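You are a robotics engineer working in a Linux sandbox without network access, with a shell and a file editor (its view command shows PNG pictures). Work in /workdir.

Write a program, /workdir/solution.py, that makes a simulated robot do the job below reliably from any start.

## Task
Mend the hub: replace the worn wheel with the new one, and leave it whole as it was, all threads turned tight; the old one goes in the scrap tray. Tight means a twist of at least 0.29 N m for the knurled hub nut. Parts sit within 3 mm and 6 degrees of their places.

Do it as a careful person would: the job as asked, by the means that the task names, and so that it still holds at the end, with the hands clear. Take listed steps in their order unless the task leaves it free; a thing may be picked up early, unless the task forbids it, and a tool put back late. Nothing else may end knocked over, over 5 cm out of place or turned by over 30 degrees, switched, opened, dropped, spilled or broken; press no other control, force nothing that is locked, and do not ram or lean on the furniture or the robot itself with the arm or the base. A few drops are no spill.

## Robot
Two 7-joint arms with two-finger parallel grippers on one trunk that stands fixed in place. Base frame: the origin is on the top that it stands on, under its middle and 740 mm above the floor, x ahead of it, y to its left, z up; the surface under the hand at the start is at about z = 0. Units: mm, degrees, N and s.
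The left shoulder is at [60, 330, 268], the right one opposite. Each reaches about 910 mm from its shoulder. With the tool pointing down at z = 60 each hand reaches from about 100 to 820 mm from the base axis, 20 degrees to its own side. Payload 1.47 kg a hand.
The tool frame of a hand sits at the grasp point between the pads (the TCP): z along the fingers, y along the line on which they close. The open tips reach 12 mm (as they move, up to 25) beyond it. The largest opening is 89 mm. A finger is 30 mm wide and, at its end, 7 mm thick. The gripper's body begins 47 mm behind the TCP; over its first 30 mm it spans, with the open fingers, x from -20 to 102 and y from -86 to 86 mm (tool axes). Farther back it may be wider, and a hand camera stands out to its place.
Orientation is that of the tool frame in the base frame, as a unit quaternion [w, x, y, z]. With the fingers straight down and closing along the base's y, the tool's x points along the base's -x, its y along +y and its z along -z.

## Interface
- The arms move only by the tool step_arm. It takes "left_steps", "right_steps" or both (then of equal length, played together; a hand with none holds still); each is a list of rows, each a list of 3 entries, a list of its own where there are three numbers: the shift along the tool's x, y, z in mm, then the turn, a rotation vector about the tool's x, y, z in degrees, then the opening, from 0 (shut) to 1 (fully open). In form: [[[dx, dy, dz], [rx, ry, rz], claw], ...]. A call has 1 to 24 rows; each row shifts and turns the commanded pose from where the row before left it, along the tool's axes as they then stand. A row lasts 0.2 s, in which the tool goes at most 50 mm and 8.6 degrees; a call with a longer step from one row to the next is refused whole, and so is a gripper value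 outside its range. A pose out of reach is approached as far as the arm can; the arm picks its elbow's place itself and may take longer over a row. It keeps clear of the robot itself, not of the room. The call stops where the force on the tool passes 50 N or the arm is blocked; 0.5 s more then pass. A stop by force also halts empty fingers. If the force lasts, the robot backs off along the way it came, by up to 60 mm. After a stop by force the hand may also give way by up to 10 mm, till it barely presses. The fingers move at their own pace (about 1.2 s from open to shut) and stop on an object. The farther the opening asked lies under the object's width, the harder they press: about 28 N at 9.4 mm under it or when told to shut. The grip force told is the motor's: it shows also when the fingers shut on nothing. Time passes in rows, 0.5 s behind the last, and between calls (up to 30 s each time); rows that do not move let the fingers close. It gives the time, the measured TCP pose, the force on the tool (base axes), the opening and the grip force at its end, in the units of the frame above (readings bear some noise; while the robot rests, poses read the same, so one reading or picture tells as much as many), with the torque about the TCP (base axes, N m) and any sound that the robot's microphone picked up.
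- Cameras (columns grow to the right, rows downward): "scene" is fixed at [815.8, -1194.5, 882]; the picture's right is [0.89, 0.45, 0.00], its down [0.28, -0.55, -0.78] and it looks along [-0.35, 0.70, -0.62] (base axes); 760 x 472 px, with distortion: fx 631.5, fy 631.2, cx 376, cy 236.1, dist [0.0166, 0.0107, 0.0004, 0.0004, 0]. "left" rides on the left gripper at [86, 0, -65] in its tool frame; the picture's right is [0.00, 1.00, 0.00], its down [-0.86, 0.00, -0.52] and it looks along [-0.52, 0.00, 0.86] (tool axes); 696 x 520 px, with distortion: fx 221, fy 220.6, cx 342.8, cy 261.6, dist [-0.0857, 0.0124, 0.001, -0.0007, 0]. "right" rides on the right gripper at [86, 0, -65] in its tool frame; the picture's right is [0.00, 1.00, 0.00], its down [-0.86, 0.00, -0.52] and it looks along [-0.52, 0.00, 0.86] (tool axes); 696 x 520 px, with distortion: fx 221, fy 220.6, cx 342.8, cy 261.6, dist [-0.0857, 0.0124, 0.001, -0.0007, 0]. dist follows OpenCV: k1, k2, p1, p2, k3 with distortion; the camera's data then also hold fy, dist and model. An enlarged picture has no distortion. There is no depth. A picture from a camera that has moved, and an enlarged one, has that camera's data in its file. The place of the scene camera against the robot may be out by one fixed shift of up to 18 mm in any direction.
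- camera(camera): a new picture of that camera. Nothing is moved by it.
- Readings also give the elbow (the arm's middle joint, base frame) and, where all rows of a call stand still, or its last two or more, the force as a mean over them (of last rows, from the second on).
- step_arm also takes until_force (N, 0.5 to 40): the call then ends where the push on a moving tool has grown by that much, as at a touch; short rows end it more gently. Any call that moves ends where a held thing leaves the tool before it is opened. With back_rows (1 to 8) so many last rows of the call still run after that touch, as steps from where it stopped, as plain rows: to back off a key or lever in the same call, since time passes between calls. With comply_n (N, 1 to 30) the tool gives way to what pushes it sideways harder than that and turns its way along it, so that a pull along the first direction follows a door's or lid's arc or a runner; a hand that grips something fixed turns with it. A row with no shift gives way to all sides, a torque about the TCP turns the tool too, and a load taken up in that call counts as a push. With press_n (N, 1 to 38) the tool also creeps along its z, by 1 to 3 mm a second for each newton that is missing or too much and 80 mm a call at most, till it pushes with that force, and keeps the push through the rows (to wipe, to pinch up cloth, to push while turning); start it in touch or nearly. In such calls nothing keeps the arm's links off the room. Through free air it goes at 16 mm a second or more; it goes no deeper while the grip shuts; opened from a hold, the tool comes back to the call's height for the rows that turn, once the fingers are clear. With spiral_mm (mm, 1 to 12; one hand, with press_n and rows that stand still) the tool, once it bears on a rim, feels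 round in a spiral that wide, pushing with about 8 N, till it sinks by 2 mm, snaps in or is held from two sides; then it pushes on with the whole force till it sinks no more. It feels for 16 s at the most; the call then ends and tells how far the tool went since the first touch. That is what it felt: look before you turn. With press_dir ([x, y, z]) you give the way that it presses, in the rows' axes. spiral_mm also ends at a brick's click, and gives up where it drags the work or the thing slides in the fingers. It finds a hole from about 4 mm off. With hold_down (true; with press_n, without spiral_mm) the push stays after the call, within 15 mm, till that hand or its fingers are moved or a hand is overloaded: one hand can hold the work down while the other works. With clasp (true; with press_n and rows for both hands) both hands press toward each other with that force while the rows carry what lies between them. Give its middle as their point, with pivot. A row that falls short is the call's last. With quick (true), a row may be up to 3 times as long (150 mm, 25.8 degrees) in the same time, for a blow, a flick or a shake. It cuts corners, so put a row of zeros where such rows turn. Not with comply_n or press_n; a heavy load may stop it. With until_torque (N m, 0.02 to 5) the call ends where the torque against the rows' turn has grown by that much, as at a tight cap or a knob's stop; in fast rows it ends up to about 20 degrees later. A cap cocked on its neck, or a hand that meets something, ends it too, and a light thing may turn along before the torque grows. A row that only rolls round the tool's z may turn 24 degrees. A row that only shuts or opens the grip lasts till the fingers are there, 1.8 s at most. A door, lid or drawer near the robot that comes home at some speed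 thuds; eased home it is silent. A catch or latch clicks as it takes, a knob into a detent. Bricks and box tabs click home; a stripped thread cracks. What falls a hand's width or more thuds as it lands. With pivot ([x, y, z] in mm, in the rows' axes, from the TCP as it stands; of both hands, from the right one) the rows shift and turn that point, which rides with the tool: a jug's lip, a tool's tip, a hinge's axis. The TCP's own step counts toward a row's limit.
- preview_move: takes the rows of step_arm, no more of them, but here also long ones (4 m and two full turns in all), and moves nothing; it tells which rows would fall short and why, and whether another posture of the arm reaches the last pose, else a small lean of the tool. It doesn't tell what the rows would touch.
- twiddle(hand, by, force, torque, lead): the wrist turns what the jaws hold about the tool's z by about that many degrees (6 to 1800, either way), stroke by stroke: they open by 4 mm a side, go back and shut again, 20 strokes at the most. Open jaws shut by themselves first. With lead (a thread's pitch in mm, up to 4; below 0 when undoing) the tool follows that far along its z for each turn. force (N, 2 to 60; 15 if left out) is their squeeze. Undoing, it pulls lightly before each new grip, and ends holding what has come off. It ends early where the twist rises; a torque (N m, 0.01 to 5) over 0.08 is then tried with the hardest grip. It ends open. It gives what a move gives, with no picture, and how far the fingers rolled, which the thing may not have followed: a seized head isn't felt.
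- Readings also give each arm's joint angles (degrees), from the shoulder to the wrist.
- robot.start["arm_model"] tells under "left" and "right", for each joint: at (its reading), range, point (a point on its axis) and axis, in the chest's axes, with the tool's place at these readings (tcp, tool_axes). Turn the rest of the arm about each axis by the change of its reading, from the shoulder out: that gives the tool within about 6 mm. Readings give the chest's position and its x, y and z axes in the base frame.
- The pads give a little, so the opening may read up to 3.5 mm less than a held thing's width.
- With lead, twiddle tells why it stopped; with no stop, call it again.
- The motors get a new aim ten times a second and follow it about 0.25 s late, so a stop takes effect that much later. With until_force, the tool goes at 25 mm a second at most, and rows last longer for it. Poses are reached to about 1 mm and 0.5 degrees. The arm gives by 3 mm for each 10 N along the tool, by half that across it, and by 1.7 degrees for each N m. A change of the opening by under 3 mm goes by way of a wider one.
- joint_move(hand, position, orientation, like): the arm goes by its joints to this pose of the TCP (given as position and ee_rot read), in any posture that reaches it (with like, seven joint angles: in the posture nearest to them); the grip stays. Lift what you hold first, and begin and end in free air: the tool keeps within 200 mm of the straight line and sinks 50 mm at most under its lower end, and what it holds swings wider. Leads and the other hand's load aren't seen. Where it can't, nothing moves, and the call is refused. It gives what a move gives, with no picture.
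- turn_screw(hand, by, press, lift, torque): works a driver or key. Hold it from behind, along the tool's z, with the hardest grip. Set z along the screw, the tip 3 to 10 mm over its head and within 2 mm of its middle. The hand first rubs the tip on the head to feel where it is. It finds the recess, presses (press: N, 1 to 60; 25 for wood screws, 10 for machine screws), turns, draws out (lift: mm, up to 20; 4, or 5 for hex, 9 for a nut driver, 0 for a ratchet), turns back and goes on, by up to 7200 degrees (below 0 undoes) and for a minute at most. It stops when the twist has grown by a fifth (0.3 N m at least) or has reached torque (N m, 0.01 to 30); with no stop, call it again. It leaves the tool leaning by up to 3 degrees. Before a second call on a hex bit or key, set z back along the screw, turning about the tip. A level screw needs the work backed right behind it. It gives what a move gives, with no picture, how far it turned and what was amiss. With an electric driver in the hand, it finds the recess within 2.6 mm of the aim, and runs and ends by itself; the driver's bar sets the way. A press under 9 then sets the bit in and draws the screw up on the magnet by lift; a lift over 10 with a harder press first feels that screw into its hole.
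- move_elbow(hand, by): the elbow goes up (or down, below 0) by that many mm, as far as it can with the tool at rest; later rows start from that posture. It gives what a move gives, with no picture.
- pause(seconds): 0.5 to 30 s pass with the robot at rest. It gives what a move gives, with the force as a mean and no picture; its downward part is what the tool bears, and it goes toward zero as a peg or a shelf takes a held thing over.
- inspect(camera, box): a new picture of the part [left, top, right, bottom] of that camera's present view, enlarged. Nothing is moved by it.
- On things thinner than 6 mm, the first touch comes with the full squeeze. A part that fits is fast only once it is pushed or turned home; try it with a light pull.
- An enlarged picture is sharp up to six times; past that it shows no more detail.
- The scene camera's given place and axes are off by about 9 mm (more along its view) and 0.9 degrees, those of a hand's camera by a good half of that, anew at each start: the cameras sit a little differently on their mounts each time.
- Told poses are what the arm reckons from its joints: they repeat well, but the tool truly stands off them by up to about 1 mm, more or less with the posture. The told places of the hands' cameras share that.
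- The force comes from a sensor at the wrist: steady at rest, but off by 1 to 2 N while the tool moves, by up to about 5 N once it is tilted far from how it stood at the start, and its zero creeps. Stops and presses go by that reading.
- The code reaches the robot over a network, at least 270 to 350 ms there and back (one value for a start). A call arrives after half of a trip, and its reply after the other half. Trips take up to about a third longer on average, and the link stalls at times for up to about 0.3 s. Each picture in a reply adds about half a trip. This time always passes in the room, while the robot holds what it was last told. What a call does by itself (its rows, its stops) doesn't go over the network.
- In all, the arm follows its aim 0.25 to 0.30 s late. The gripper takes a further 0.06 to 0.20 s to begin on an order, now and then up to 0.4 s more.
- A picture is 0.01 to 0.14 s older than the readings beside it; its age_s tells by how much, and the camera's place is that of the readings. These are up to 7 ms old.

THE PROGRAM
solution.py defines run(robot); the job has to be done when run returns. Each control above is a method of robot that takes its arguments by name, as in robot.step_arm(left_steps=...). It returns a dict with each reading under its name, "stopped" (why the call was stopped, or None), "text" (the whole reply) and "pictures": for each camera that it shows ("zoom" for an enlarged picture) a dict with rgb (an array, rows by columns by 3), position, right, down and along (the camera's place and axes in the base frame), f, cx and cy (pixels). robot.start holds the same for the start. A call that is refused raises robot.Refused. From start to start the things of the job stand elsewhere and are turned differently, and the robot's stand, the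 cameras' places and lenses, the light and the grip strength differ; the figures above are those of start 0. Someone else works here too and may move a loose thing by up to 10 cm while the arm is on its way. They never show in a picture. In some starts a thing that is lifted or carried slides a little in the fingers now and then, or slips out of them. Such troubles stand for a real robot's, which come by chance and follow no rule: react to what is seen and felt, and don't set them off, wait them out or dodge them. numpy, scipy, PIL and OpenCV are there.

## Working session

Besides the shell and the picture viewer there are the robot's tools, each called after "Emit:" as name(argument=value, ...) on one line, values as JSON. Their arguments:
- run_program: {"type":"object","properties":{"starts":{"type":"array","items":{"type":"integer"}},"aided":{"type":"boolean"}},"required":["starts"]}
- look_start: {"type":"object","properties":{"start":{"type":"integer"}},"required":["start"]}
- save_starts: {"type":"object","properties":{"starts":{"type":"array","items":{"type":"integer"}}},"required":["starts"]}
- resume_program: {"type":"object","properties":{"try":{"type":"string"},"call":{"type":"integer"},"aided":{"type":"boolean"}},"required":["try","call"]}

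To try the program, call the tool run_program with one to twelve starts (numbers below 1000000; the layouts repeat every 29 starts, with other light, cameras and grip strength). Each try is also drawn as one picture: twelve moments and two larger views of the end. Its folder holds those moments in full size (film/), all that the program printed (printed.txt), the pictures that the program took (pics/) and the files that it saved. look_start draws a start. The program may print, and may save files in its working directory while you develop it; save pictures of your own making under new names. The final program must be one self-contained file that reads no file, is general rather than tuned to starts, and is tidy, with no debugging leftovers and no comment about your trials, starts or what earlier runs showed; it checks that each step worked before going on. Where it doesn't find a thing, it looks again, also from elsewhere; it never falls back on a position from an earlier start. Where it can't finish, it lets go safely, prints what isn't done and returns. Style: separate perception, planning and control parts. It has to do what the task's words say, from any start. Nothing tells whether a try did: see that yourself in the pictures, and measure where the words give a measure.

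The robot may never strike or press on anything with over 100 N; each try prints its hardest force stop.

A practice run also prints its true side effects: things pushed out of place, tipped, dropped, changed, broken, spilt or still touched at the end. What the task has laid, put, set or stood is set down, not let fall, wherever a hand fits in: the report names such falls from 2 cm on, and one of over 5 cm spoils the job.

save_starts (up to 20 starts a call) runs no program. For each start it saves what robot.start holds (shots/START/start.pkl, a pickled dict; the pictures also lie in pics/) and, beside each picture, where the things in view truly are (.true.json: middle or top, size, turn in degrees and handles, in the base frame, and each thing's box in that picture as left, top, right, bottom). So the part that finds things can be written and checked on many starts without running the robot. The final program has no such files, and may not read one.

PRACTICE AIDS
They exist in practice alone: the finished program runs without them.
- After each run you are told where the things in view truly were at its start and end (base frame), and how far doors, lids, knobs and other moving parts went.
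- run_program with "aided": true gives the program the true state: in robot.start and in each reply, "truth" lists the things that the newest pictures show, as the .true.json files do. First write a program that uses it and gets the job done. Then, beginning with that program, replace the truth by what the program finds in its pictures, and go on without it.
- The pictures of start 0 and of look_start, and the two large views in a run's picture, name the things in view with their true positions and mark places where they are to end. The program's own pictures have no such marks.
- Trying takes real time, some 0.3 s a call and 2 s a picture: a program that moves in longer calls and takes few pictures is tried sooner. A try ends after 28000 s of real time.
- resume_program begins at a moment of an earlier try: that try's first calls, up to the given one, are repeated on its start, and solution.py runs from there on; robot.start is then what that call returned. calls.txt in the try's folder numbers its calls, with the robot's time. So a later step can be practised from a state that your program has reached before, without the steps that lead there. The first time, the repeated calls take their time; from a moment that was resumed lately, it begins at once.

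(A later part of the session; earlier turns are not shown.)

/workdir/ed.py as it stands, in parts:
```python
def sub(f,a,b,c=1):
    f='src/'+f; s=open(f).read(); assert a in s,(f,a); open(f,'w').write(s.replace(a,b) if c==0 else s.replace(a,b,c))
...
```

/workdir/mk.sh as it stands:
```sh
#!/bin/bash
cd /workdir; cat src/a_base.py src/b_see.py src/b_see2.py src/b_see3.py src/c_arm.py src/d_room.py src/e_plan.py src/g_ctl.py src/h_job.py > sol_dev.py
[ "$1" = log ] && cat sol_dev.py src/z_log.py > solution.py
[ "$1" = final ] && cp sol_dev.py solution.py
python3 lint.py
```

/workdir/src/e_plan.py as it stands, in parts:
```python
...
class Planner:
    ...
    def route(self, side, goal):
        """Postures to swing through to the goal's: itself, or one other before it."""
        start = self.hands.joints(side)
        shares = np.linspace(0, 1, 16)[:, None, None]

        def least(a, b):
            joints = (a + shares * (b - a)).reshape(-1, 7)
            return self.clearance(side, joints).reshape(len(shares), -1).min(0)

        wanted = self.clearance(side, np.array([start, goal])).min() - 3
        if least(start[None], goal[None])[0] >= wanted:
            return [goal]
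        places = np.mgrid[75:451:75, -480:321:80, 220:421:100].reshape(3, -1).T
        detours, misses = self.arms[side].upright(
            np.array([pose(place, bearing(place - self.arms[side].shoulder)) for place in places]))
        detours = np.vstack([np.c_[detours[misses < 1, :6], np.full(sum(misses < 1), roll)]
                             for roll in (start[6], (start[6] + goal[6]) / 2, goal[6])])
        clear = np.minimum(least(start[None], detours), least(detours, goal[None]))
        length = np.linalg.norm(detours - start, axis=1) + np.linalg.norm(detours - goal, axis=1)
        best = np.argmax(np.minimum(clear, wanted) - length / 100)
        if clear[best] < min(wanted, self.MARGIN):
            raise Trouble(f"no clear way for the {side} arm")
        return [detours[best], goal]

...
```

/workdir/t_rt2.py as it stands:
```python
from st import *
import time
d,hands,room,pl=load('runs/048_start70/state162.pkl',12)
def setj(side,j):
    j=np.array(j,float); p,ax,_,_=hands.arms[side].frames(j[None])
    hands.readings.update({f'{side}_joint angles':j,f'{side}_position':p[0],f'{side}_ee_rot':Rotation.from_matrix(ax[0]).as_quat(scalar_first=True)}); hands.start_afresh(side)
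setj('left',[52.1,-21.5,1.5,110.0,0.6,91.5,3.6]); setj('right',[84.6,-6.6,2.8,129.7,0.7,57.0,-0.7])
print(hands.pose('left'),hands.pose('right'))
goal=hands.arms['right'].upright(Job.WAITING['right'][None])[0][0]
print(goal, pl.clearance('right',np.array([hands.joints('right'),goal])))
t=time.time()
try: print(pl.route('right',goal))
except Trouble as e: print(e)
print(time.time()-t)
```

```bash
cd /workdir && cp src_v3/e_plan.py src/ && python3 - <<'E'
from ed import *
sub('e_plan.py','shares = np.linspace(0, 1, 16)[:, None, None]','shares = np.linspace(0, 1, 24)[:, None, None]')
sub('e_plan.py','if clear[best] < min(wanted, self.MARGIN):','if clear[best] < min(wanted, 1):')
E
./mk.sh && python3 t_rt2.py; cat src/b_see.py src/b_see2.py src/b_see3.py
```

```text
[269.9  40.  399.6 -49.9  -0.    0. ] [ 77.8  92.9 196.2  87.7   0.3   0.1]
[-35.3 -33.3  -0.  118.7   0.   94.6  -0.3] [17.8 25. ]
[array([ 61.2, -62.1,   0.7, 162.4,   0.6,  79.7,  -0.5]), array([-35.3, -33.3,  -0. , 118.7,   0. ,  94.6,  -0.3])]
1.1395947933197021

# =============================================================================
# Perception
# =============================================================================

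class Grid:
    """A level raster of places; its first index runs along x, its second along y."""

    def __init__(self, low, high, step):
        self.low, self.step = np.array(low[:2], float), step
        ticks = [np.arange(low[i], high[i], step) for i in (0, 1)]
        self.xy = np.stack(np.meshgrid(*ticks, indexing="ij"), -1).astype(float)

    @classmethod
    def around(cls, centre, half, step):
        return cls(centre[:2] - half, centre[:2] + half, step)

    def points(self, z):
        return np.dstack([self.xy, np.full(self.xy.shape[:2], z)])

    def offsets(self, half):
        """Places about a middle cell, for templates."""
        count = int(np.ceil(half / self.step))
        return np.mgrid[-count:count + 1, -count:count + 1] * float(self.step)

    def peak(self, scores):
        cell = np.unravel_index(np.argmax(scores), scores.shape)
        return self.xy[cell], float(scores[cell])


WORK_AREA = Grid((-150, -850), (900, 650), 3)


class View:
    """A picture of a hand camera. mount is the shift and turn by which the
    camera truly sits off its told place, in the camera's own axes."""

    def __init__(self, picture, balance, mount=np.zeros(6)):
        self.lens = picture
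        self.image = cv2.GaussianBlur((picture["rgb"] * balance).astype(np.float32), (0, 0), 0.8)
        told = np.array([picture["right"], picture["down"], picture["along"]], float)
        self.position = np.array(picture["position"], float) + mount[:3] @ told
        self.axes = turn(mount[3:]).T @ told

    def rays(self, points):
        local = (points - self.position) @ self.axes.T
        depth = np.maximum(local[..., 2], 1.0)
        return np.clip(local[..., 0] / depth, -3, 3), np.clip(local[..., 1] / depth, -3, 3)

    def project(self, points):
        x, y = self.rays(points)
        k1, k2, p1, p2, k3 = self.lens.get("dist", np.zeros(5))
        r2 = x * x + y * y
        gain = 1 + r2 * (k1 + r2 * (k2 + r2 * k3))
        across = x * gain + 2 * p1 * x * y + p2 * (r2 + 2 * x * x)
        down = y * gain + 2 * p2 * x * y + p1 * (r2 + 2 * y * y)
        return (self.lens["cx"] + self.lens["f"] * across,
                self.lens["cy"] + self.lens.get("fy", self.lens["f"]) * down)

    def shows(self, points):
        """Whether the points are in the picture and not behind the open gripper."""
        u, v = self.project(points)
        x, y = self.rays(points)
        gripper = (y > 0.64) | (y > 0.1) & (abs(x) > 0.3) & (abs(x) < 0.5 + 1.5 * y)
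        height, width = self.image.shape[:2]
        return (u > 2) & (u < width - 3) & (v > 2) & (v < height - 3) & ~gripper

    def colours(self, points):
        """The colours seen at a two-dimensional array of points."""
        u, v = self.project(points)
        return cv2.remap(self.image, u.astype(np.float32), v.astype(np.float32),
                         cv2.INTER_LINEAR, borderMode=cv2.BORDER_REPLICATE)

    def tones(self, points):
        """As colours, on a scale where a change of hue counts for more than a shadow."""
        logs = np.log(self.colours(points) + 15)
        return 2 * logs - logs.mean(-1, keepdims=True)


def white_balance(picture):
    """Colour gains from the gripper's white body at the foot of a whole picture."""
    height, width = picture["rgb"].shape[:2]
    white = np.median(picture["rgb"][height - 30:, 2 * width // 5:3 * width // 5], axis=(0, 1))
    return white.mean() / np.maximum(white, 1)


def shares(colours):
    """Red, green and blue against the brightness."""
    return np.moveaxis(colours / (colours.mean(-1, keepdims=True) + 10), -1, 0)


def is_green(colours, least=0.075):
    red, green, blue = shares(colours)
    tinted = (green - red > least) & (green > blue)
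    brightness = colours.mean(-1)
    return tinted & (brightness > 0.4 * np.median(brightness[tinted])) if tinted.any() else tinted


def is_red(colours):
    red, green, blue = shares(colours)
    return (red - green > 0.2) & (green - blue < 0.25)


def is_yellow(colours):
    red, green, blue = shares(colours)
    return (red > green) & (green - blue > 0.25)


def is_blue(colours):
    red, _, blue = shares(colours)
    return blue - red > 0.3


def correlate(values, template):
    return cv2.filter2D(values.astype(np.float32), -1, template.astype(np.float32),
                        borderType=cv2.BORDER_CONSTANT)


def colour_map(views, test, z):
    """For each place of the work area at this height: in how many views it
    passes the colour test, and in how many it shows."""
    points = WORK_AREA.points(z)
    shown = [view.shows(points) for view in views]
    passed = [ndimage.binary_opening(test(view.colours(points)) & seen, np.ones((3, 3)))
              for view, seen in zip(views, shown)]
    return np.sum(passed, 0), np.sum(shown, 0)


def bare_bench(views):
    """1 where the bench top is seen bare, -1 where something else is, 0 where nothing is seen."""
    green, shown = colour_map(views, is_green, 0.0)
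    patches, _ = ndimage.label(green)
    large = np.bincount(patches.ravel())[patches] * WORK_AREA.step ** 2 > 80 ** 2
    return np.where((green > 0) & large, 1.0, -np.sign(shown))


def best_match(evidence, inside, outside, half, angles):
    """Where and how turned the evidence is highest inside a shape and lowest round it."""
    x, y = WORK_AREA.offsets(half)
    best = (None, 0.0, -np.inf)
    for angle in angles:
        cos, sin, _ = direction(angle)
        along, across = x * cos + y * sin, y * cos - x * sin
        plus, minus = inside(along, across), outside(along, across)
        place, score = WORK_AREA.peak(correlate(evidence, plus / plus.sum() - minus / minus.sum()))
        if score > best[2]:
            best = (at_height(place, 0.0), float(angle), score)
    return best


def find_wall(bench):
    """The longest straight edge at which the bench ends ahead: its normal and distance."""
    bare = WORK_AREA.xy[(bench > 0) & ~ndimage.binary_erosion(bench > 0)]
    edge = WORK_AREA.xy[(bench > 0) & ndimage.binary_dilation(bench < 0)]
    if len(edge) == 0:
        return None
    normals = direction(np.arange(-70, 70, 0.5))
    ends = np.sort(bare @ normals[:, :2].T, axis=0)[-5]
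    lengths = (np.abs(edge @ normals[:, :2].T - ends) < 12).sum(0) * WORK_AREA.step
    best = np.argmax(lengths)
    return (normals[best], ends[best] - 6) if lengths[best] > 150 else None


def find_leaflet(bench, wall):
    """The leaflet by its foot, a long edge with bare bench before it."""
    if wall is not None:
        bench = bench * (WORK_AREA.points(0.0) @ wall[0] < wall[1] - 40)
    half = LEAFLET_SIZE[0] / 2
    foot, facing, score = best_match(
        bench, lambda back, side: (abs(side) < half) & (back < 0) & (back > -12),
        lambda back, side: (abs(side) < half) & (back > 0) & (back < 12),
        half + 10, np.arange(-80, 81, 1.5))
    return Placed(foot, facing) if score > 1.2 else None


def find_tray(views):
    """The red tray's middle, and the bearing of its longer side."""
    red, shown = colour_map(views, is_red, TRAY_RIM)

    def beyond(along, across):
        return np.maximum(abs(along) - TRAY_SIZE[0] / 2, abs(across) - TRAY_SIZE[1] / 2)

    middle, angle, score = best_match(
        red / np.maximum(shown, 1), lambda *at: abs(beyond(*at) + 12) < 12,
        lambda *at: abs(beyond(*at) - 12) < 12, 190, np.arange(-90, 90, 3))
    return Placed(middle, angle) if score > 0.5 else None


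def ring_votes(view, rings, grid, z):
    """For each place of the grid, how well edges run round it at these radii."""
    points = grid.points(z)
    tones = view.tones(points)
    gx, gy = (ndimage.gaussian_filter(tones, (0.8, 0.8, 0), order=order)
              for order in ((1, 0, 0), (0, 1, 0)))
    weight = view.shows(points) / (np.sum(gx * gx + gy * gy, -1) + 0.05 ** 2)
    x, y = grid.offsets(max(rings) + 3 * grid.step)
    band = np.mean([np.exp(-0.5 * ((np.hypot(x, y) - radius) / grid.step) ** 2) / radius
                    for radius in rings], 0)
    band /= band.sum()
    angle = 2 * np.arctan2(y, x)
    return (correlate(weight * np.sum(gx * gx - gy * gy, -1), band * np.cos(angle))
            + correlate(weight * np.sum(2 * gx * gy, -1), band * np.sin(angle)))


def edge_strengths(view, points, across):
    """From 0 to 1, how sharply the colour changes across each of the points."""
    change = np.linalg.norm(view.tones(points + across) - view.tones(points - across), axis=-1)
    return view.shows(points) * change / (change + 0.2)


def ring_strengths(view, rings, centre, width, axes=np.eye(3)):
    outward = direction(np.arange(0, 360, 3.0)) @ axes.T
    rings = np.array(rings)[:, None, :]
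    points = centre + rings[..., :1] * outward + rings[..., 1:] * axes[:, 2]
    return edge_strengths(view, points, width * outward)


def sharp_share(view, rings, centre, axes=np.eye(3)):
    strengths = ring_strengths(view, rings, centre, 0.8, axes)
    return float(np.mean(strengths > 0.4) / max(np.mean(strengths > 0), 0.4))


def climb(merit, start, steps):
    """The unknowns near the start at which the merit peaks; steps are the first ones tried."""
    return minimize(lambda unknowns: -merit(unknowns), start, method="Nelder-Mead",
                    options={"initial_simplex": np.vstack([start, start + steps]), "xatol": 0.02}).x


def fit_tray(view, tray):
    """The tray more exactly, by the outline of its rim as it is seen from above."""
    outward = direction(np.arange(0, 360, 90.0))[:, None]
    outline = outward + np.linspace(-0.9, 0.9, 40)[:, None] * np.cross(UP, outward)
    outline = outline * vec(*TRAY_SIZE, 0) / 2 + TRAY_RIM * UP

    def sharpness(unknowns, width):
        axes = turn(UP * unknowns[2])
        points = at_height(unknowns, 0.0) + outline @ axes.T
        inner, outer = (view.tones(points + way * width * outward @ axes.T) for way in (-1, 1))
        return np.mean(view.shows(points) * np.tanh((inner - outer) @ vec(1, -1, 0) / 2))

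    unknowns = at_height(tray.place, tray.angle)
    for width in (6.0, 3.0, 1.5):
        unknowns = climb(partial(sharpness, width=width), unknowns, width * np.diag([1, 1, 0.5]))
    return Placed(at_height(unknowns, 0.0), unknowns[2])


def fit_rings(view, rings, guess, reach):
    """The centre, within reach of the guess, about which the view best shows
    the rings (radius and height), and how much of the first one is sharp."""
    radius, top = rings[0]
    grid = Grid.around(guess, reach + radius + 5, 0.7)
    near = np.linalg.norm(grid.xy - guess[:2], axis=-1) <= reach
    radii = [r for r, height in rings if abs(height - top) <= 1]
    peaks = {z: grid.peak(near * ring_votes(view, radii, grid, z + top))
             for z in guess[2] + np.arange(-9, 10, 3)}
    z = max(peaks, key=lambda z: peaks[z][1])
    centre = at_height(peaks[z][0], z)
    sight = (centre - view.position) / np.linalg.norm(centre - view.position)
    for width in (1.0, 0.5, 0.25):
        centre = climb(lambda at: ring_strengths(view, rings, at, width).mean(), centre,
                       width * np.array([[1, 0, 0], [0, 1, 0], 3 * sight]))
    return centre, sharp_share(view, rings[:1], centre)


def fit_tilt(view, rings, centre, hinge, tilt=0.0):
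    """How far rings near this centre are tipped about the hinge's direction, and their centre."""
    top = rings[0][1]
    about_top = [(radius, height - top) for radius, height in rings]

    def sharpness(unknowns, width):
        axes = turn(3 * unknowns[3] * hinge)
        return ring_strengths(view, about_top, unknowns[:3], width, axes).mean()

    unknowns = np.r_[centre + top * UP, tilt / 3]
    for width in (2.0, 1.0, 0.4):
        unknowns = climb(partial(sharpness, width=width), unknowns, width * np.eye(4))
    tilt = 3 * unknowns[3]
    return tilt, unknowns[:3] - top * turn(tilt * hinge)[:, 2]


def fit_lean(view, rings, start):
    """For rings near the start that may lean any way: their centre and axes."""
    def merit(fit):
        centre, axes = fit
        return ring_strengths(view, rings, centre, 0.4, axes).mean() - np.arccos(axes[2, 2]) / 14

    fits = [(start, np.eye(3))]
    for hinge, tilt in product(direction(np.arange(0, 360, 30)), (18, 36)):
        tilt, centre = fit_tilt(view, rings, start, hinge, tilt)
        if 9 < abs(tilt) < 50:
            fits.append((centre, turn(tilt * hinge)))
    return max(fits, key=merit)


def has_colour_of(view, part, place):
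    """Whether the top face there is pink for the new wheel, brass for the collar, else drab."""
    radii = part.radius * np.array([0.65, 0.75, 0.85])[:, None, None]
    points = place + part.height * UP + radii * direction(np.arange(0, 360, 10))
    shown = view.shows(points)
    if not shown.any():
        return False
    colours = np.median(view.colours(points)[shown], axis=0)[None]
    tints = {NEW_WHEEL: is_red(colours)[0], COLLAR: is_yellow(colours)[0]}
    drab = not any([*tints.values(), is_green(colours, 0.15)[0], is_blue(colours)[0]])
    return tints.get(part, drab)


def find_part(view, part, guess, reach):
    """Where the part lies or leans near the guess, and the way that its top faces.
    Only the nut can lie face down: the others are alike on both sides."""
    (place, share), facing = fit_rings(view, part.rings, guess, reach), UP
    if part is NUT:
        fit = fit_rings(view, NUT_UNDERSIDE, guess, reach)
        boss, plain = ring_strengths(view, (NUT_UNDERSIDE[1], (13.5, 19)), fit[0], 0.4).mean(1)
        if boss - plain > 0.2:
            (place, share), facing = fit, -UP
    if part in SMALL_PARTS and share < 0.75 and has_colour_of(view, part, place):
        centre, axes = fit_lean(view, part.rings, place)
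        leaning_share = sharp_share(view, part.rings, centre, axes)
        if axes[2, 2] < 1 and leaning_share > 0.75:
            place, share, facing = centre, leaning_share, axes[:, 2]
    lowest = place[2] - part.radius * np.hypot(*facing[:2])
    if (share < (0.35 if part in WHEELS else 0.55) or abs(lowest - guess[2]) > 9
            or not has_colour_of(view, part, place)):
        raise Trouble(f"the {part.name} isn't seen where it should be")
    return place, facing


def likely_places(views, part, grid, floors, count):
    """Places where the views seem to show the part, the likeliest first.
    Each floor is a height, and the places of the grid at which it can lie that high."""
    places = []
    radii = [radius for radius, _ in part.rings[:2]]
    for z, possible in floors:
        top = z + part.height
        shown = np.sum([view.shows(grid.points(top)) for view in views], 0)
        votes = possible * sum(ring_votes(view, radii, grid, top) for view in views) / (shown + 1)
        for _ in range(2 * count):
            place, score = grid.peak(votes)
            votes[level_distance(grid.xy, place) < part.radius] = -1
            place = at_height(place, z)
            fitting = [has_colour_of(view, part, place) for view in views if view.shows(place)]
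            if score > 0.1 and 2 * sum(fitting) >= len(fitting):
                places.append((score, place))
    return [place for _, place in sorted(places, key=lambda found: -found[0])[:count]]


def find_mark(view, place):
    """The bearing of the dark line that shows where the collar's flat is."""
    angles = np.arange(0, 360, 0.5)
    points = place + COLLAR.height * UP + np.arange(14, 19.5)[:, None, None] * direction(angles)
    redness = view.colours(points)[..., 0].mean(0)
    dark = 1 - redness / ndimage.median_filter(redness, 81, mode="wrap")
    darkest = np.argmax(ndimage.uniform_filter1d(dark, 15, mode="wrap"))
    if dark[darkest] < 0.25:
        raise Trouble("the collar's mark isn't to be seen")
    off = wrapped(angles - angles[darkest])
    weights = (abs(off) < 10) * np.clip(dark / dark[darkest] - 0.3, 0, 0.4)
    return float(angles[darkest] + np.average(off, weights=weights))


def lone_things(views, grid, z):
    """The cells, at this height, of each small thing that has bare bench all round it."""
    points = grid.points(z)
    solid = sum(view.shows(points) * (1 - 3 * is_green(view.colours(points))) for view in views) > 0
    patches, count = ndimage.label(ndimage.binary_opening(solid, iterations=round(2 / grid.step)))
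    areas = np.bincount(patches.ravel()) * grid.step ** 2
    return [grid.xy[patches == i] for i in range(1, count + 1) if 250 < areas[i] < 4500]


def find_standing(view, part, guess):
    """A part that stands on its rim, by its outline from straight above: its place,
    and the way that its top faces, which for the nut is away from its boss."""
    for cells in lone_things([view], Grid.around(guess, 60, 0.5), part.radius):
        middle = cells.mean(0)
        axes = np.linalg.svd(cells - middle, full_matrices=False)[2]
        along, across = axes @ (cells - middle).T
        if 1.4 < np.ptp(along) / part.radius < 2.25 and -3 < np.ptp(across) - part.height < 9:
            boss = across[abs(along) < 0.55 * part.radius].mean()
            return at_height(middle, 0.0), at_height(axes[1], 0.0) * (-1 if boss > 0 else 1)
    raise Trouble(f"the {part.name} doesn't stand there")


def fit_mount(views, sightings, z):
    """A camera's mount and a fixed thing's place, from where it seemed to be in several views."""
    def misfit(unknowns):
        mount, place = unknowns[:6], at_height(unknowns[6:], z)
        errors = [mount / [5, 5, 5, 0.6, 0.6, 0.6]]
        for view, sighting in zip(views, sightings):
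            seen = view.axes @ (sighting - view.position)
            error = turn(mount[3:]) @ seen + mount[:3] - view.axes @ (place - view.position)
            in_depth = seen * (error @ seen) / (seen @ seen)
            errors.append((error - in_depth) / 0.3 + in_depth / 1.0)
        return np.concatenate(errors)

    fit = least_squares(misfit, np.r_[np.zeros(6), np.mean(sightings, 0)[:2]])
    return fit.x[:6], at_height(fit.x[6:], z), float(np.abs(fit.fun[6:]).max())


class Camera:
    """A hand's camera, with what has been learnt about its colours and its mount."""

    def __init__(self, robot, side, hands):
        self.robot, self.side, self.hands = robot, side, hands
        self.first = robot.start["pictures"][side]
        self.first_pose = hands.position(side), hands.axes(side)
        self.balance = white_balance(self.first)
        self.mount = np.zeros(6)

    def view(self, picture):
        return View(picture, self.balance, self.mount)

    def whole(self):
        return self.view(self.robot.camera(camera=self.side)["pictures"][self.side])

    def close_up(self, centre, radius):
        """An enlarged view of a level disc."""
        position, axes = self.first_pose
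        change = self.hands.axes(self.side) @ axes.T
        now = {name: change @ self.first[name] for name in ("right", "down", "along")}
        off_tcp = change @ (self.first["position"] - position)
        now["position"] = self.hands.position(self.side) + off_tcp
        outline = centre + radius * direction(np.arange(0, 360, 15))
        u, v = self.view(self.first | now).project(outline)
        height, width = self.first["rgb"].shape[:2]
        box = np.clip([u.min(), v.min(), u.max(), v.max()], [0, 0, 20, 20],
                      [width - 20, height - 20, width, height])
        reply = self.robot.inspect(camera=self.side, box=box.astype(int).tolist())
        return self.view(reply["pictures"]["zoom"])
```

```bash
cd /workdir && ./mk.sh log && rm -rf src_v4 && cp -r src src_v4
```

```text
(no output)
```

Emit:
run_program(starts=[78,79,80,81,82,83,84,85,86,87,88,89])

```text
start 78: the program ran to its end; ended at 602 s after 295 calls; force stops 0; side effects: none; picture: runs/049_start78/film.png
truly, at the start (base frame, mm): new wheel middle [131.0, -76.0, 63.0], turned -58.0 degrees; outer flange middle [308.0, -202.0, 86.0], turned -45.0 degrees; keyed collar middle [308.0, -202.0, 98.0], turned -45.0 degrees; knurled hub nut middle [308.0, -202.0, 113.0], turned -45.0 degrees; worn wheel middle [308.0, -202.0, 73.0], turned -45.0 degrees; scrap top [520.0, -474.0, 4.0], turned -75.0 degrees; leaflet middle [445.0, 35.0, 133.0], turned -27.0 degrees; scrap tray middle [520.0, -474.0, 13.0], turned -75.0 degrees; wheel rest middle [131.0, -76.0, 33.0], turned -58.0 degrees
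truly, at the end (base frame, mm): new wheel middle [307.0, -201.0, 73.0], turned -67.0 degrees; outer flange middle [308.0, -202.0, 86.0], turned -48.0 degrees; keyed collar middle [308.0, -202.0, 98.0], turned -45.0 degrees; knurled hub nut middle [308.0, -202.0, 112.0], turned 20.0 degrees; worn wheel middle [509.0, -471.0, 11.0], turned -46.0 degrees; scrap top [520.0, -475.0, 4.0], turned -75.0 degrees; leaflet middle [445.0, 35.0, 133.0], turned -27.0 degrees; wheel rest middle [131.0, -76.0, 33.0], turned -58.0 degrees
The wheel is changed, and the nut is tight at 0.56 N m.

start 79: the program ran to its end; ended at 670 s after 310 calls; force stops 0; side effects: none; picture: runs/049_start79/film.png
truly, at the start (base frame, mm): new wheel middle [93.0, -143.0, 63.0], turned -21.0 degrees; outer flange middle [308.0, -202.0, 86.0], turned -45.0 degrees; keyed collar middle [308.0, -202.0, 98.0], turned -45.0 degrees; knurled hub nut middle [308.0, -202.0, 113.0], turned -45.0 degrees; worn wheel middle [308.0, -202.0, 73.0], turned -45.0 degrees; scrap top [413.0, -400.0, 4.0], turned -29.0 degrees; leaflet middle [478.0, 15.0, 133.0], turned -35.0 degrees; scrap tray middle [413.0, -400.0, 13.0], turned -29.0 degrees; wheel rest middle [93.0, -143.0, 33.0], turned -21.0 degrees
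truly, at the end (base frame, mm): new wheel middle [307.0, -202.0, 73.0], turned -44.0 degrees; outer flange middle [364.0, -127.0, 7.0], turned 138.0 degrees; keyed collar middle [166.0, 11.0, 5.0], turned -45.0 degrees; knurled hub nut middle [249.0, -32.0, 10.0], turned -4.0 degrees; worn wheel middle [414.0, -386.0, 11.0], turned -44.0 degrees; scrap top [415.0, -401.0, 4.0], turned -29.0 degrees; duct tape middle [877.0, -269.0, 24.0], turned -45.0 degrees; scrap tray middle [415.0, -401.0, 13.0], turned -29.0 degrees; leaflet middle [478.0, 15.0, 133.0], turned -35.0 degrees
Trouble: the outer flange isn't seen where it should be.
Trouble: no room for the left hand there.
Trouble: no room for the left hand there.
Trouble: no room for the left hand there.
Trouble: no room for the left hand there.
Trouble: no room for the left hand there.
Trouble: the outer flange isn't to be found.
Trouble: the outer flange isn't to be found.
Not done: refit the outer flange; refit the keyed collar; refit and tighten the hub nut; take the hands away

start 80: the program ran to its end; ended at 648 s after 316 calls; force stops 0; side effects: none; picture: runs/049_start80/film.png
truly, at the start (base frame, mm): new wheel middle [174.0, 134.0, 63.0], turned -119.0 degrees; outer flange middle [275.0, -160.0, 86.0], turned -90.0 degrees; keyed collar middle [275.0, -160.0, 98.0], turned -90.0 degrees; knurled hub nut middle [275.0, -160.0, 113.0], turned -90.0 degrees; worn wheel middle [275.0, -160.0, 73.0], turned -90.0 degrees; scrap top [382.0, -491.0, 4.0], turned -92.0 degrees; scrap tray middle [382.0, -491.0, 13.0], turned -92.0 degrees; leaflet middle [549.0, -135.0, 133.0], turned -98.0 degrees; duct tape middle [630.0, -610.0, 24.0], turned -90.0 degrees
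truly, at the end (base frame, mm): new wheel middle [275.0, -160.0, 73.0], turned -119.0 degrees; outer flange middle [275.0, -160.0, 86.0], turned -89.0 degrees; keyed collar middle [275.0, -160.0, 98.0], turned -90.0 degrees; knurled hub nut middle [275.0, -160.0, 112.0], turned -94.0 degrees; worn wheel middle [371.0, -479.0, 11.0], turned -66.0 degrees; scrap top [383.0, -491.0, 4.0], turned -92.0 degrees; wheel rest middle [173.0, 134.0, 33.0], turned -119.0 degrees; scrap tray middle [383.0, -491.0, 13.0], turned -92.0 degrees
Trouble: stopped in row 9 (left hand): the held thing left the tool; the commanded pose is now the measured one.
The wheel is changed, and the nut is tight at 0.61 N m.

start 81: the program ran to its end; ended at 603 s after 287 calls; force stops 0; side effects: none; picture: runs/049_start81/film.png
truly, at the start (base frame, mm): new wheel middle [94.0, 104.0, 63.0], turned -31.0 degrees; outer flange middle [308.0, -131.0, 86.0], turned -45.0 degrees; keyed collar middle [308.0, -131.0, 98.0], turned -45.0 degrees; knurled hub nut middle [308.0, -131.0, 113.0], turned -45.0 degrees; worn wheel middle [308.0, -131.0, 73.0], turned -45.0 degrees; scrap top [534.0, -349.0, 4.0], turned -36.0 degrees; leaflet middle [550.0, -4.0, 133.0], turned -50.0 degrees; scrap tray middle [534.0, -349.0, 13.0], turned -36.0 degrees
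truly, at the end (base frame, mm): new wheel middle [308.0, -131.0, 73.0], turned -56.0 degrees; outer flange middle [308.0, -131.0, 86.0], turned -46.0 degrees; keyed collar middle [308.0, -131.0, 98.0], turned -45.0 degrees; knurled hub nut middle [308.0, -131.0, 112.0], turned -24.0 degrees; worn wheel middle [531.0, -332.0, 11.0], turned -45.0 degrees; scrap top [534.0, -350.0, 4.0], turned -36.0 degrees; wheel rest middle [96.0, 104.0, 33.0], turned -31.0 degrees; leaflet middle [550.0, -4.0, 133.0], turned -50.0 degrees
The wheel is changed, and the nut is tight at 0.59 N m.

start 82: the program ran to its end; ended at 596 s after 297 calls; force stops 0; side effects: none; picture: runs/049_start82/film.png
truly, at the start (base frame, mm): new wheel middle [127.0, 121.0, 63.0], turned -37.0 degrees; outer flange middle [237.0, -131.0, 86.0], turned -45.0 degrees; keyed collar middle [237.0, -131.0, 98.0], turned -45.0 degrees; knurled hub nut middle [237.0, -131.0, 113.0], turned -45.0 degrees; worn wheel middle [237.0, -131.0, 73.0], turned -45.0 degrees; scrap top [325.0, -344.0, 4.0], turned -30.0 degrees; leaflet middle [519.0, 49.0, 133.0], turned -47.0 degrees; scrap tray middle [325.0, -344.0, 13.0], turned -30.0 degrees; wheel rest middle [127.0, 121.0, 33.0], turned -37.0 degrees
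truly, at the end (base frame, mm): new wheel middle [236.0, -131.0, 73.0], turned -37.0 degrees; outer flange middle [237.0, -131.0, 86.0], turned -45.0 degrees; keyed collar middle [237.0, -131.0, 98.0], turned -46.0 degrees; knurled hub nut middle [237.0, -131.0, 112.0], turned -21.0 degrees; worn wheel middle [325.0, -344.0, 11.0], turned -69.0 degrees; scrap top [325.0, -345.0, 4.0], turned -30.0 degrees; leaflet middle [519.0, 49.0, 133.0], turned -47.0 degrees; wheel rest middle [126.0, 121.0, 33.0], turned -37.0 degrees; scrap tray middle [325.0, -345.0, 13.0], turned -30.0 degrees
The wheel is changed, and the nut is tight at 0.76 N m.

start 83: the program ran to its end; ended at 622 s after 299 calls; force stops 0; side effects: none; picture: runs/049_start83/film.png
truly, at the start (base frame, mm): new wheel middle [105.0, 158.0, 63.0], turned -121.0 degrees; outer flange middle [225.0, -110.0, 86.0], turned -90.0 degrees; keyed collar middle [225.0, -110.0, 98.0], turned -90.0 degrees; knurled hub nut middle [225.0, -110.0, 113.0], turned -90.0 degrees; worn wheel middle [225.0, -110.0, 73.0], turned -90.0 degrees; scrap top [268.0, -333.0, 4.0], turned -85.0 degrees; duct tape middle [580.0, -560.0, 24.0], turned -90.0 degrees; leaflet middle [538.0, -155.0, 133.0], turned -88.0 degrees; scrap tray middle [268.0, -333.0, 13.0], turned -85.0 degrees
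truly, at the end (base frame, mm): new wheel middle [225.0, -110.0, 73.0], turned -122.0 degrees; outer flange middle [225.0, -110.0, 86.0], turned -89.0 degrees; keyed collar middle [225.0, -110.0, 98.0], turned -90.0 degrees; knurled hub nut middle [225.0, -110.0, 112.0], turned -108.0 degrees; worn wheel middle [269.0, -332.0, 11.0], turned -90.0 degrees; scrap top [269.0, -333.0, 4.0], turned -85.0 degrees; scrap tray middle [269.0, -333.0, 13.0], turned -85.0 degrees; wheel rest middle [104.0, 157.0, 33.0], turned -122.0 degrees
The wheel is changed, and the nut is tight at 0.58 N m.

start 84: the program ran to its end; ended at 583 s after 287 calls; force stops 0; side effects: none; picture: runs/049_start84/film.png
truly, at the start (base frame, mm): new wheel middle [228.0, 210.0, 63.0], turned -77.0 degrees; outer flange middle [225.0, -110.0, 86.0], turned -90.0 degrees; keyed collar middle [225.0, -110.0, 98.0], turned -90.0 degrees; knurled hub nut middle [225.0, -110.0, 113.0], turned -90.0 degrees; worn wheel middle [225.0, -110.0, 73.0], turned -90.0 degrees; scrap top [280.0, -350.0, 4.0], turned -73.0 degrees; leaflet middle [535.0, -25.0, 133.0], turned -89.0 degrees; scrap tray middle [280.0, -350.0, 13.0], turned -73.0 degrees; duct tape middle [580.0, -560.0, 24.0], turned -90.0 degrees; wheel rest middle [228.0, 210.0, 33.0], turned -77.0 degrees
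truly, at the end (base frame, mm): new wheel middle [225.0, -110.0, 73.0], turned -79.0 degrees; outer flange middle [225.0, -110.0, 86.0], turned -90.0 degrees; keyed collar middle [225.0, -110.0, 98.0], turned -88.0 degrees; knurled hub nut middle [225.0, -110.0, 112.0], turned -114.0 degrees; worn wheel middle [288.0, -341.0, 11.0], turned -98.0 degrees; scrap top [281.0, -352.0, 4.0], turned -73.0 degrees; leaflet middle [535.0, -25.0, 133.0], turned -89.0 degrees; wheel rest middle [227.0, 209.0, 33.0], turned -78.0 degrees; scrap tray middle [281.0, -352.0, 13.0], turned -73.0 degrees
The wheel is changed, and the nut is tight at 0.59 N m.

start 85: the program ran to its end; ended at 604 s after 304 calls; force stops 0; side effects: none; picture: runs/049_start85/film.png
truly, at the start (base frame, mm): new wheel middle [101.0, 167.0, 63.0], turned -75.0 degrees; outer flange middle [225.0, -110.0, 86.0], turned -90.0 degrees; keyed collar middle [225.0, -110.0, 98.0], turned -90.0 degrees; knurled hub nut middle [225.0, -110.0, 113.0], turned -90.0 degrees; worn wheel middle [225.0, -110.0, 73.0], turned -90.0 degrees; scrap top [256.0, -453.0, 4.0], turned -102.0 degrees; leaflet middle [507.0, -25.0, 133.0], turned -88.0 degrees; scrap tray middle [256.0, -453.0, 13.0], turned -102.0 degrees; duct tape middle [580.0, -560.0, 24.0], turned -90.0 degrees
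truly, at the end (base frame, mm): new wheel middle [225.0, -110.0, 73.0], turned -115.0 degrees; outer flange middle [225.0, -110.0, 86.0], turned -90.0 degrees; keyed collar middle [225.0, -110.0, 98.0], turned -89.0 degrees; knurled hub nut middle [225.0, -110.0, 112.0], turned -84.0 degrees; worn wheel middle [256.0, -452.0, 11.0], turned -106.0 degrees; scrap top [256.0, -454.0, 4.0], turned -102.0 degrees; leaflet middle [507.0, -25.0, 133.0], turned -88.0 degrees; scrap tray middle [256.0, -454.0, 13.0], turned -102.0 degrees; wheel rest middle [102.0, 167.0, 33.0], turned -75.0 degrees
Trouble: stopped in row 8 (left hand): the held thing left the tool; the commanded pose is now the measured one.
The wheel is changed, and the nut is tight at 0.60 N m.

start 86: the program ran to its end; ended at 607 s after 284 calls; force stops 0; side effects: none; picture: runs/049_start86/film.png
truly, at the start (base frame, mm): new wheel middle [121.0, -100.0, 63.0], turned -72.0 degrees; outer flange middle [308.0, -202.0, 86.0], turned -45.0 degrees; keyed collar middle [308.0, -202.0, 98.0], turned -45.0 degrees; knurled hub nut middle [308.0, -202.0, 113.0], turned -45.0 degrees; worn wheel middle [308.0, -202.0, 73.0], turned -45.0 degrees; scrap top [576.0, -360.0, 4.0], turned -30.0 degrees; leaflet middle [425.0, 63.0, 133.0], turned -30.0 degrees; scrap tray middle [576.0, -360.0, 13.0], turned -30.0 degrees; wheel rest middle [121.0, -100.0, 33.0], turned -72.0 degrees
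truly, at the end (base frame, mm): new wheel middle [307.0, -201.0, 73.0], turned -73.0 degrees; outer flange middle [308.0, -202.0, 86.0], turned -30.0 degrees; keyed collar middle [308.0, -202.0, 98.0], turned -46.0 degrees; knurled hub nut middle [308.0, -202.0, 112.0], turned 19.0 degrees; worn wheel middle [575.0, -343.0, 11.0], turned -45.0 degrees; scrap top [576.0, -361.0, 4.0], turned -30.0 degrees; leaflet middle [425.0, 63.0, 133.0], turned -30.0 degrees; wheel rest middle [123.0, -100.0, 33.0], turned -72.0 degrees
The wheel is changed, and the nut is tight at 0.50 N m.

start 87: the program ran to its end; ended at 603 s after 306 calls; force stops 0; side effects: none; picture: runs/049_start87/film.png
truly, at the start (base frame, mm): new wheel middle [151.0, -47.0, 63.0], turned -10.0 degrees; outer flange middle [308.0, -202.0, 86.0], turned -45.0 degrees; keyed collar middle [308.0, -202.0, 98.0], turned -45.0 degrees; knurled hub nut middle [308.0, -202.0, 113.0], turned -45.0 degrees; worn wheel middle [308.0, -202.0, 73.0], turned -45.0 degrees; scrap top [513.0, -462.0, 4.0], turned -24.0 degrees; leaflet middle [573.0, -105.0, 133.0], turned -41.0 degrees; wheel rest middle [151.0, -47.0, 33.0], turned -10.0 degrees; scrap tray middle [513.0, -462.0, 13.0], turned -24.0 degrees
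truly, at the end (base frame, mm): new wheel middle [308.0, -202.0, 73.0], turned -11.0 degrees; outer flange middle [308.0, -202.0, 86.0], turned -50.0 degrees; keyed collar middle [308.0, -202.0, 98.0], turned -45.0 degrees; knurled hub nut middle [308.0, -202.0, 112.0], turned 24.0 degrees; worn wheel middle [513.0, -448.0, 11.0], turned -44.0 degrees; scrap top [514.0, -463.0, 4.0], turned -24.0 degrees; wheel rest middle [151.0, -47.0, 33.0], turned -10.0 degrees
Trouble: the keyed collar isn't seen where it should be.
The wheel is changed, and the nut is tight at 0.48 N m.

start 88: the program ran to its end; ended at 601 s after 294 calls; force stops 0; side effects: none; picture: runs/049_start88/film.png
truly, at the start (base frame, mm): new wheel middle [161.0, 49.0, 63.0], turned -66.0 degrees; outer flange middle [308.0, -131.0, 86.0], turned -45.0 degrees; keyed collar middle [308.0, -131.0, 98.0], turned -45.0 degrees; knurled hub nut middle [308.0, -131.0, 113.0], turned -45.0 degrees; worn wheel middle [308.0, -131.0, 73.0], turned -45.0 degrees; scrap top [459.0, -426.0, 4.0], turned -49.0 degrees; leaflet middle [563.0, -13.0, 133.0], turned -47.0 degrees; scrap tray middle [459.0, -426.0, 13.0], turned -49.0 degrees
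truly, at the end (base frame, mm): new wheel middle [308.0, -131.0, 73.0], turned -67.0 degrees; outer flange middle [307.0, -131.0, 86.0], turned -55.0 degrees; keyed collar middle [308.0, -131.0, 98.0], turned -45.0 degrees; knurled hub nut middle [308.0, -131.0, 112.0], turned -13.0 degrees; worn wheel middle [465.0, -428.0, 11.0], turned -45.0 degrees; scrap top [460.0, -427.0, 4.0], turned -49.0 degrees; wheel rest middle [161.0, 49.0, 33.0], turned -66.0 degrees; scrap tray middle [460.0, -427.0, 13.0], turned -49.0 degrees; leaflet middle [563.0, -13.0, 133.0], turned -47.0 degrees
Trouble: stopped in row 8 (left hand): the held thing left the tool; the commanded pose is now the measured one.
The wheel is changed, and the nut is tight at 0.62 N m.

start 89: the program ran to its end; ended at 591 s after 285 calls; force stops 0; side effects: none; picture: runs/049_start89/film.png
truly, at the start (base frame, mm): new wheel middle [125.0, 133.0, 63.0], turned -83.0 degrees; outer flange middle [225.0, -110.0, 86.0], turned -90.0 degrees; keyed collar middle [225.0, -110.0, 98.0], turned -90.0 degrees; knurled hub nut middle [225.0, -110.0, 113.0], turned -90.0 degrees; worn wheel middle [225.0, -110.0, 73.0], turned -90.0 degrees; scrap top [294.0, -438.0, 4.0], turned -104.0 degrees; leaflet middle [520.0, -37.0, 133.0], turned -101.0 degrees; scrap tray middle [294.0, -438.0, 13.0], turned -104.0 degrees; wheel rest middle [125.0, 133.0, 33.0], turned -83.0 degrees
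truly, at the end (base frame, mm): new wheel middle [225.0, -110.0, 73.0], turned -83.0 degrees; outer flange middle [225.0, -110.0, 86.0], turned -90.0 degrees; keyed collar middle [225.0, -110.0, 98.0], turned -90.0 degrees; knurled hub nut middle [225.0, -110.0, 112.0], turned -112.0 degrees; worn wheel middle [295.0, -439.0, 11.0], turned -106.0 degrees; scrap top [294.0, -438.0, 4.0], turned -104.0 degrees; scrap tray middle [294.0, -438.0, 13.0], turned -104.0 degrees; leaflet middle [520.0, -37.0, 133.0], turned -101.0 degrees; wheel rest middle [123.0, 132.0, 33.0], turned -82.0 degrees
The wheel is changed, and the nut is tight at 0.65 N m.
```

```bash
cd /workdir && grep -n "== " runs/049_start79/log.txt | head -20; awk '/== put_on/{f=1} f' runs/049_start79/log.txt | cut -c1-200 | head -120
```

```text
34:== take_off hub nut
89:== take_off keyed collar
104:== take_off outer flange
121:== scrap_wheel 
174:== fit_wheel 
224:== put_on outer flange
232:== let_go 
236:== put_on outer flange
245:== rearrange outer flange
248:== let_go 
249:== put_on outer flange
253:== rearrange outer flange
256:== let_go 
257:== put_on outer flange
261:== rearrange outer flange
264:== let_go 
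265:== put_on outer flange
269:== rearrange outer flange
272:== let_go 
273:== put_on outer flange
== put_on outer flange
204 432.3 join l[332.8 -72.9 171.7] h99.6 F[0.3 -0.5 -0.5] T0.0 w88.8 
  -> fit_rings  [332.7 -75.5  -0.2] 0.90
  -> locate outer flange [332.7 -75.4   0. ]
206 434.4 step l[332.7 -76. 172.6] h99.5 F[0.6 -0.4 -0.8] T0.0 w88.8 
207 436.8 step l[332.6 -75.5 45.5] h100.0 F[0.2 -0.7 -0.4] T0.02 w75.6 
  -> fit_rings  [344.3 -90.5 -11.5] 0.12
  !! put_on outer flange the outer flange isn't seen where it should be
== let_go 
209 438.8 step l[332.6 -75.4 45.8] h100.0 F[0.2 -0.6 -0.4] T0.02 w87.5 
210 440.7 step l[332.8 -74.9 171.9] h100.0 F[0.5 -0.7 -0.5] T0.01 w87.5 
211 442.0 step l[333.2 -75. 171.7] h100.0 F[0.4 -0.4 -0.6] T0.01 w87.5 
== put_on outer flange
212 445.4 join l[332.9 -75.3 172. ] h-15.9 F[0.4 -0.4 0. ] T0.01 w87.5 
  -> fit_rings  [326.  -62.8   7.5] 0.07
214 449.4 join l[363.5 -12.6 250. ] h-116.1 F[0.4 -0.4 -0.4] T0.01 w87.5 
216 453.7 join l[262.7 -80.3 249.8] h3.7 F[0.1 -0.3 -0.1] T0.01 w87.5 
  -> likely_places outer flange [array([ 364.7, -125.4,    0. ]), array([174.7,  10.6,   0. ]), array([254.7, -31.4,   0. ]), array([-73.3,   8.6,   0. ])]
218 457.5 join l[412.5 -138.8 171.6] h-16.2 F[0.6 -0.2 -0.3] T0.02 w87.5 
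  -> fit_rings  [ 363.6 -127.2   -0.3] 0.98
  -> locate outer flange [ 363.8 -127.2    0. ]
== rearrange outer flange
  !! rearrange outer flange no room for the left hand there
  !! put_on outer flange no room for the left hand there
== let_go 
== put_on outer flange
220 460.4 join l[409.9 -107.3 171.7] h23.7 F[0.4 -0.6 -0.1] T0.0 w87.5 
  -> fit_rings  [ 363.4 -127.2   -0.2] 1.00
  -> locate outer flange [ 363.5 -127.1    0. ]
== rearrange outer flange
  !! rearrange outer flange no room for the left hand there
  !! put_on outer flange no room for the left hand there
== let_go 
== put_on outer flange
222 463.3 join l[386.1 -81.9 172. ] h63.5 F[0.4 -0.6 -0.3] T0.01 w87.5 
  -> fit_rings  [ 363.5 -127.6   -0.1] 0.97
  -> locate outer flange [ 363.5 -127.6    0. ]
== rearrange outer flange
  !! rearrange outer flange no room for the left hand there
  !! put_on outer flange no room for the left hand there
== let_go 
== put_on outer flange
224 466.2 join l[351.7 -79.1 172. ] h103.6 F[0.4 -0.5 -0.3] T0.01 w87.5 
  -> fit_rings  [ 363.8 -127.8   -0.2] 0.99
  -> locate outer flange [ 363.8 -127.7    0. ]
== rearrange outer flange
  !! rearrange outer flange no room for the left hand there
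  !! put_on outer flange no room for the left hand there
== let_go 
== put_on outer flange
226 474.3 join l[323.5 -97.4 171.6] h143.9 F[0.3 -0.4 -0.4] T0.0 w87.5 
  -> fit_rings  [ 363.8 -127.5   -0.4] 0.93
  -> locate outer flange [ 363.6 -127.4    0. ]
== rearrange outer flange
  !! rearrange outer flange no room for the left hand there
  !! put_on outer flange no room for the left hand there
== let_go 
== put_on outer flange
228 477.1 join l[313.5 -130.1 172.7] h-176.3 F[0.3 -0.5 -0.2] T0.01 w87.5 
  -> fit_rings  [ 364.7 -127.5   -1.1] 0.46
230 483.3 join l[394.9 -64.7 249.3] h-116.5 F[0.2 -0.4 -0.5] T0.0 w87.5 
232 488.4 join l[293.5 -132.1 250. ] h3.4 F[0.5 -0.6 -0.3] T0.01 w87.5 
  -> likely_places outer flange [array([175.6,   8.6,   0. ]), array([253.6, -31.4,   0. ]), array([ 365.6, -125.4,    0. ]), array([615.6,  88.6,   0. ])]
234 494.9 join l[176. 8.6 172.4] h169.7 F[0.9 -0.5 -0.2] T0.01 w87.5 
  -> fit_rings  [185.1   8.1 -68.9] 1.00
236 497.9 join l[253.5 -31.4 171.8] h178.2 F[0.7 -0.3 -0.4] T0.02 w87.5 
  -> fit_rings  [260.3 -33.  -31.4] 0.83
238 500.3 join l[315.2 -128.7 172.3] h-176.4 F[0.3 -0.3 -0.1] T0.01 w87.5 
  -> fit_rings  [ 364.7 -127.4   -1.1] 0.50
240 508.2 join l[270.1 39.8 400.2] h-50.1 F[0.6 -0.4 -0.3] T0.0 w87.5 
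241 511.3 join r[-210.6 -719.9 420.1] h-125.2 F[0.2 -0.3 -0.8] T0.0 w88.8 
242 515.0 join r[711.1 -265.4 172.4] h5.7 F[-0.4 -0.4 -0.4] T0.0 w88.8 
  !! find_standing outer flange the outer flange doesn't stand there
244 518.9 join l[269.8 -20.6 430.4] h-170.0 F[0.6 -0.6 -0.1] T0.01 w87.5 
246 522.2 join l[270.5 -19.9 429.9] h-90.0 F[0.5 -0.5 -0.2] T0.01 w87.5 
248 525.6 join l[270.4 -19.7 429.6] h0.2 F[0.5 -0.5 -0.2] T0.01 w87.5 
250 530.4 join r[329.8 -399.8 430.1] h-170.2 F[0.2 -0.2 -0.7] T0.0 w88.8 
252 533.6 join r[329.9 -400.2 429.8] h-89.9 F[-0.8 -0.7 -0.4] T0.0 w88.8 
254 537.0 join r[329.9 -400.2 430.6] h-0.1 F[-0.4 -0.5 -0.7] T-0.01 w88.8 
  -> find_wall  (array([0.7, 0.7, 0. ]), np.float64(527.8656197958434))
  -> find_leaflet  Placed(place=array([423., -64.,   0.]), angle=55.0)
  -> find_tray  Placed(place=array([ 414., -400.,    0.]), angle=-30.0)
  -> likely_places outer flange [array([253.6, -35.4,   0. ]), array([169.6,   4.6,   0. ]), array([ 363.6, -127.4,    0. ]), array([ 421.6, -391.4,    0. ])]
256 544.2 join r[299.5 -500.2 399.5] h-35.2 F[-0.4 -0.2 -0.5] T0.0 w88.8 
257 548.8 join l[253.5 -35.4 171.7] h177.8 F[0.9 -0.4 0. ] T0.0 w87.5 
  -> fit_rings  [263.6 -32.4 -37.7] 1.00
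259 551.0 join l[169.5 4.5 172.3] h168.6 F[0.6 -0.3 -0.5] T0.01 w87.5 
  -> fit_rings  [189.3   8.6 -73.1] 1.00
261 553.8 join l[313.9 -130.8 172.1] h-176.6 F[0.7 -0.4 0. ] T0.01 w87.5 
  -> fit_rings  [ 364.7 -127.4   -1. ] 0.48
263 560.7 join l[270. 40.2 400.7] h-49.8 F[0.8 -0.6 0. ] T0.01 w87.5 
264 564.2 join r[421.6 -391.3 171.6] h-129.8 F[-0.6 -0.4 0. ] T0.0 w88.8 
  -> fit_rings  [ 408.  -396.5   37.1] 0.63
266 571.4 join r[718.3 -285.9 172.1] h4.1 F[-0.4 -0.8 0.1] T-0.01 w88.8 
  !! find_standing outer flange the outer flange doesn't stand there
  !! locate outer flange the outer flange isn't to be found
  !! put_on outer flange the outer flange isn't to be found
== let_go 
== put_on outer flange
268 574.8 join r[299.8 -499.5 399.9] h-35.0 F[-0.1 -0.5 -0.4] T0.0 w88.8 
269 577.4 join l[327.7 -162.6 171.7] h-136.4 F[0.8 -0.4 0. ] T0.0 w87.5 
  -> fit_rings  [ 360.4 -133.6    9.5] 0.21
271 579.6 join l[395. -64.4 250.5] h-116.4 F[0.5 -0.1 -0.3] T-0.01 w87.5 
273 583.9 join l[294.1 -131.8 249.9] h3.3 F[0.7 -0.4 -0.3] T0.02 w87.5 
  -> likely_places outer flange [array([253.6, -31.4,   0. ]), array([175.6,   8.6,   0. ]), array([ 365.6, -125.4,    0. ]), array([615.6,  90.6,   0. ])]
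275 589.5 join l[254.1 -31.2 172.5] h-141.8 F[0.6 -1. -0.2] T0.01 w87.5 
  -> fit_rings  [258.6 -24.3 -33.7] 0.86
277 591.7 join l[174.9 8.6 172.3] h-150.2 F[0.6 -0.3 -0.3] T-0.01 w87.5 
  -> fit_rings  [169.4  14.1 -17.3] 0.20
279 594.7 join l[330.3 -160.1 171.5] h-136.1 F[0.7 -0.5 -0.2] T0.01 w87.5 
  -> fit_rings  [ 358.1 -135.    13.2] 0.26
281 598.1 join l[270.4 40. 400.1] h-49.9 F[0.8 -0.3 0.3] T0.0 w87.5 
282 601.8 join r[-208.4 -720.8 419.6] h-125.0 F[-0.7 -0.4 -0.5] T-0.01 w88.8 
283 606.4 join r[711.4 -268. 172.5] h5.3 F[-0.2 -0.2 -0.6] T0.0 w88.8 
  !! find_standing outer flange the outer flange doesn't stand there
285 610.3 join l[269.7 -20.6 430.5] h-170.1 F[0.5 -0.4 -0.1] T0.0 w87.5 
287 613.6 join l[269.7 -20.6 430.1] h-90.2 F[0.3 -0.5 -0.1] T0.01 w87.5 
289 617.1 join l[270.4 -19.7 429.6] h0.1 F[0.7 -0.3 -0.3] T0.0 w87.5 
291 622.6 join r[329.9 -399.5 430. ] h-170.1 F[-0.4 -0.3 -0.6] T-0.01 w88.8 
293 625.8 join r[330.1 -399.9 429.8] h-90.2 F[-0.3 -0.2 -0.8] T0.0 w88.8 
```

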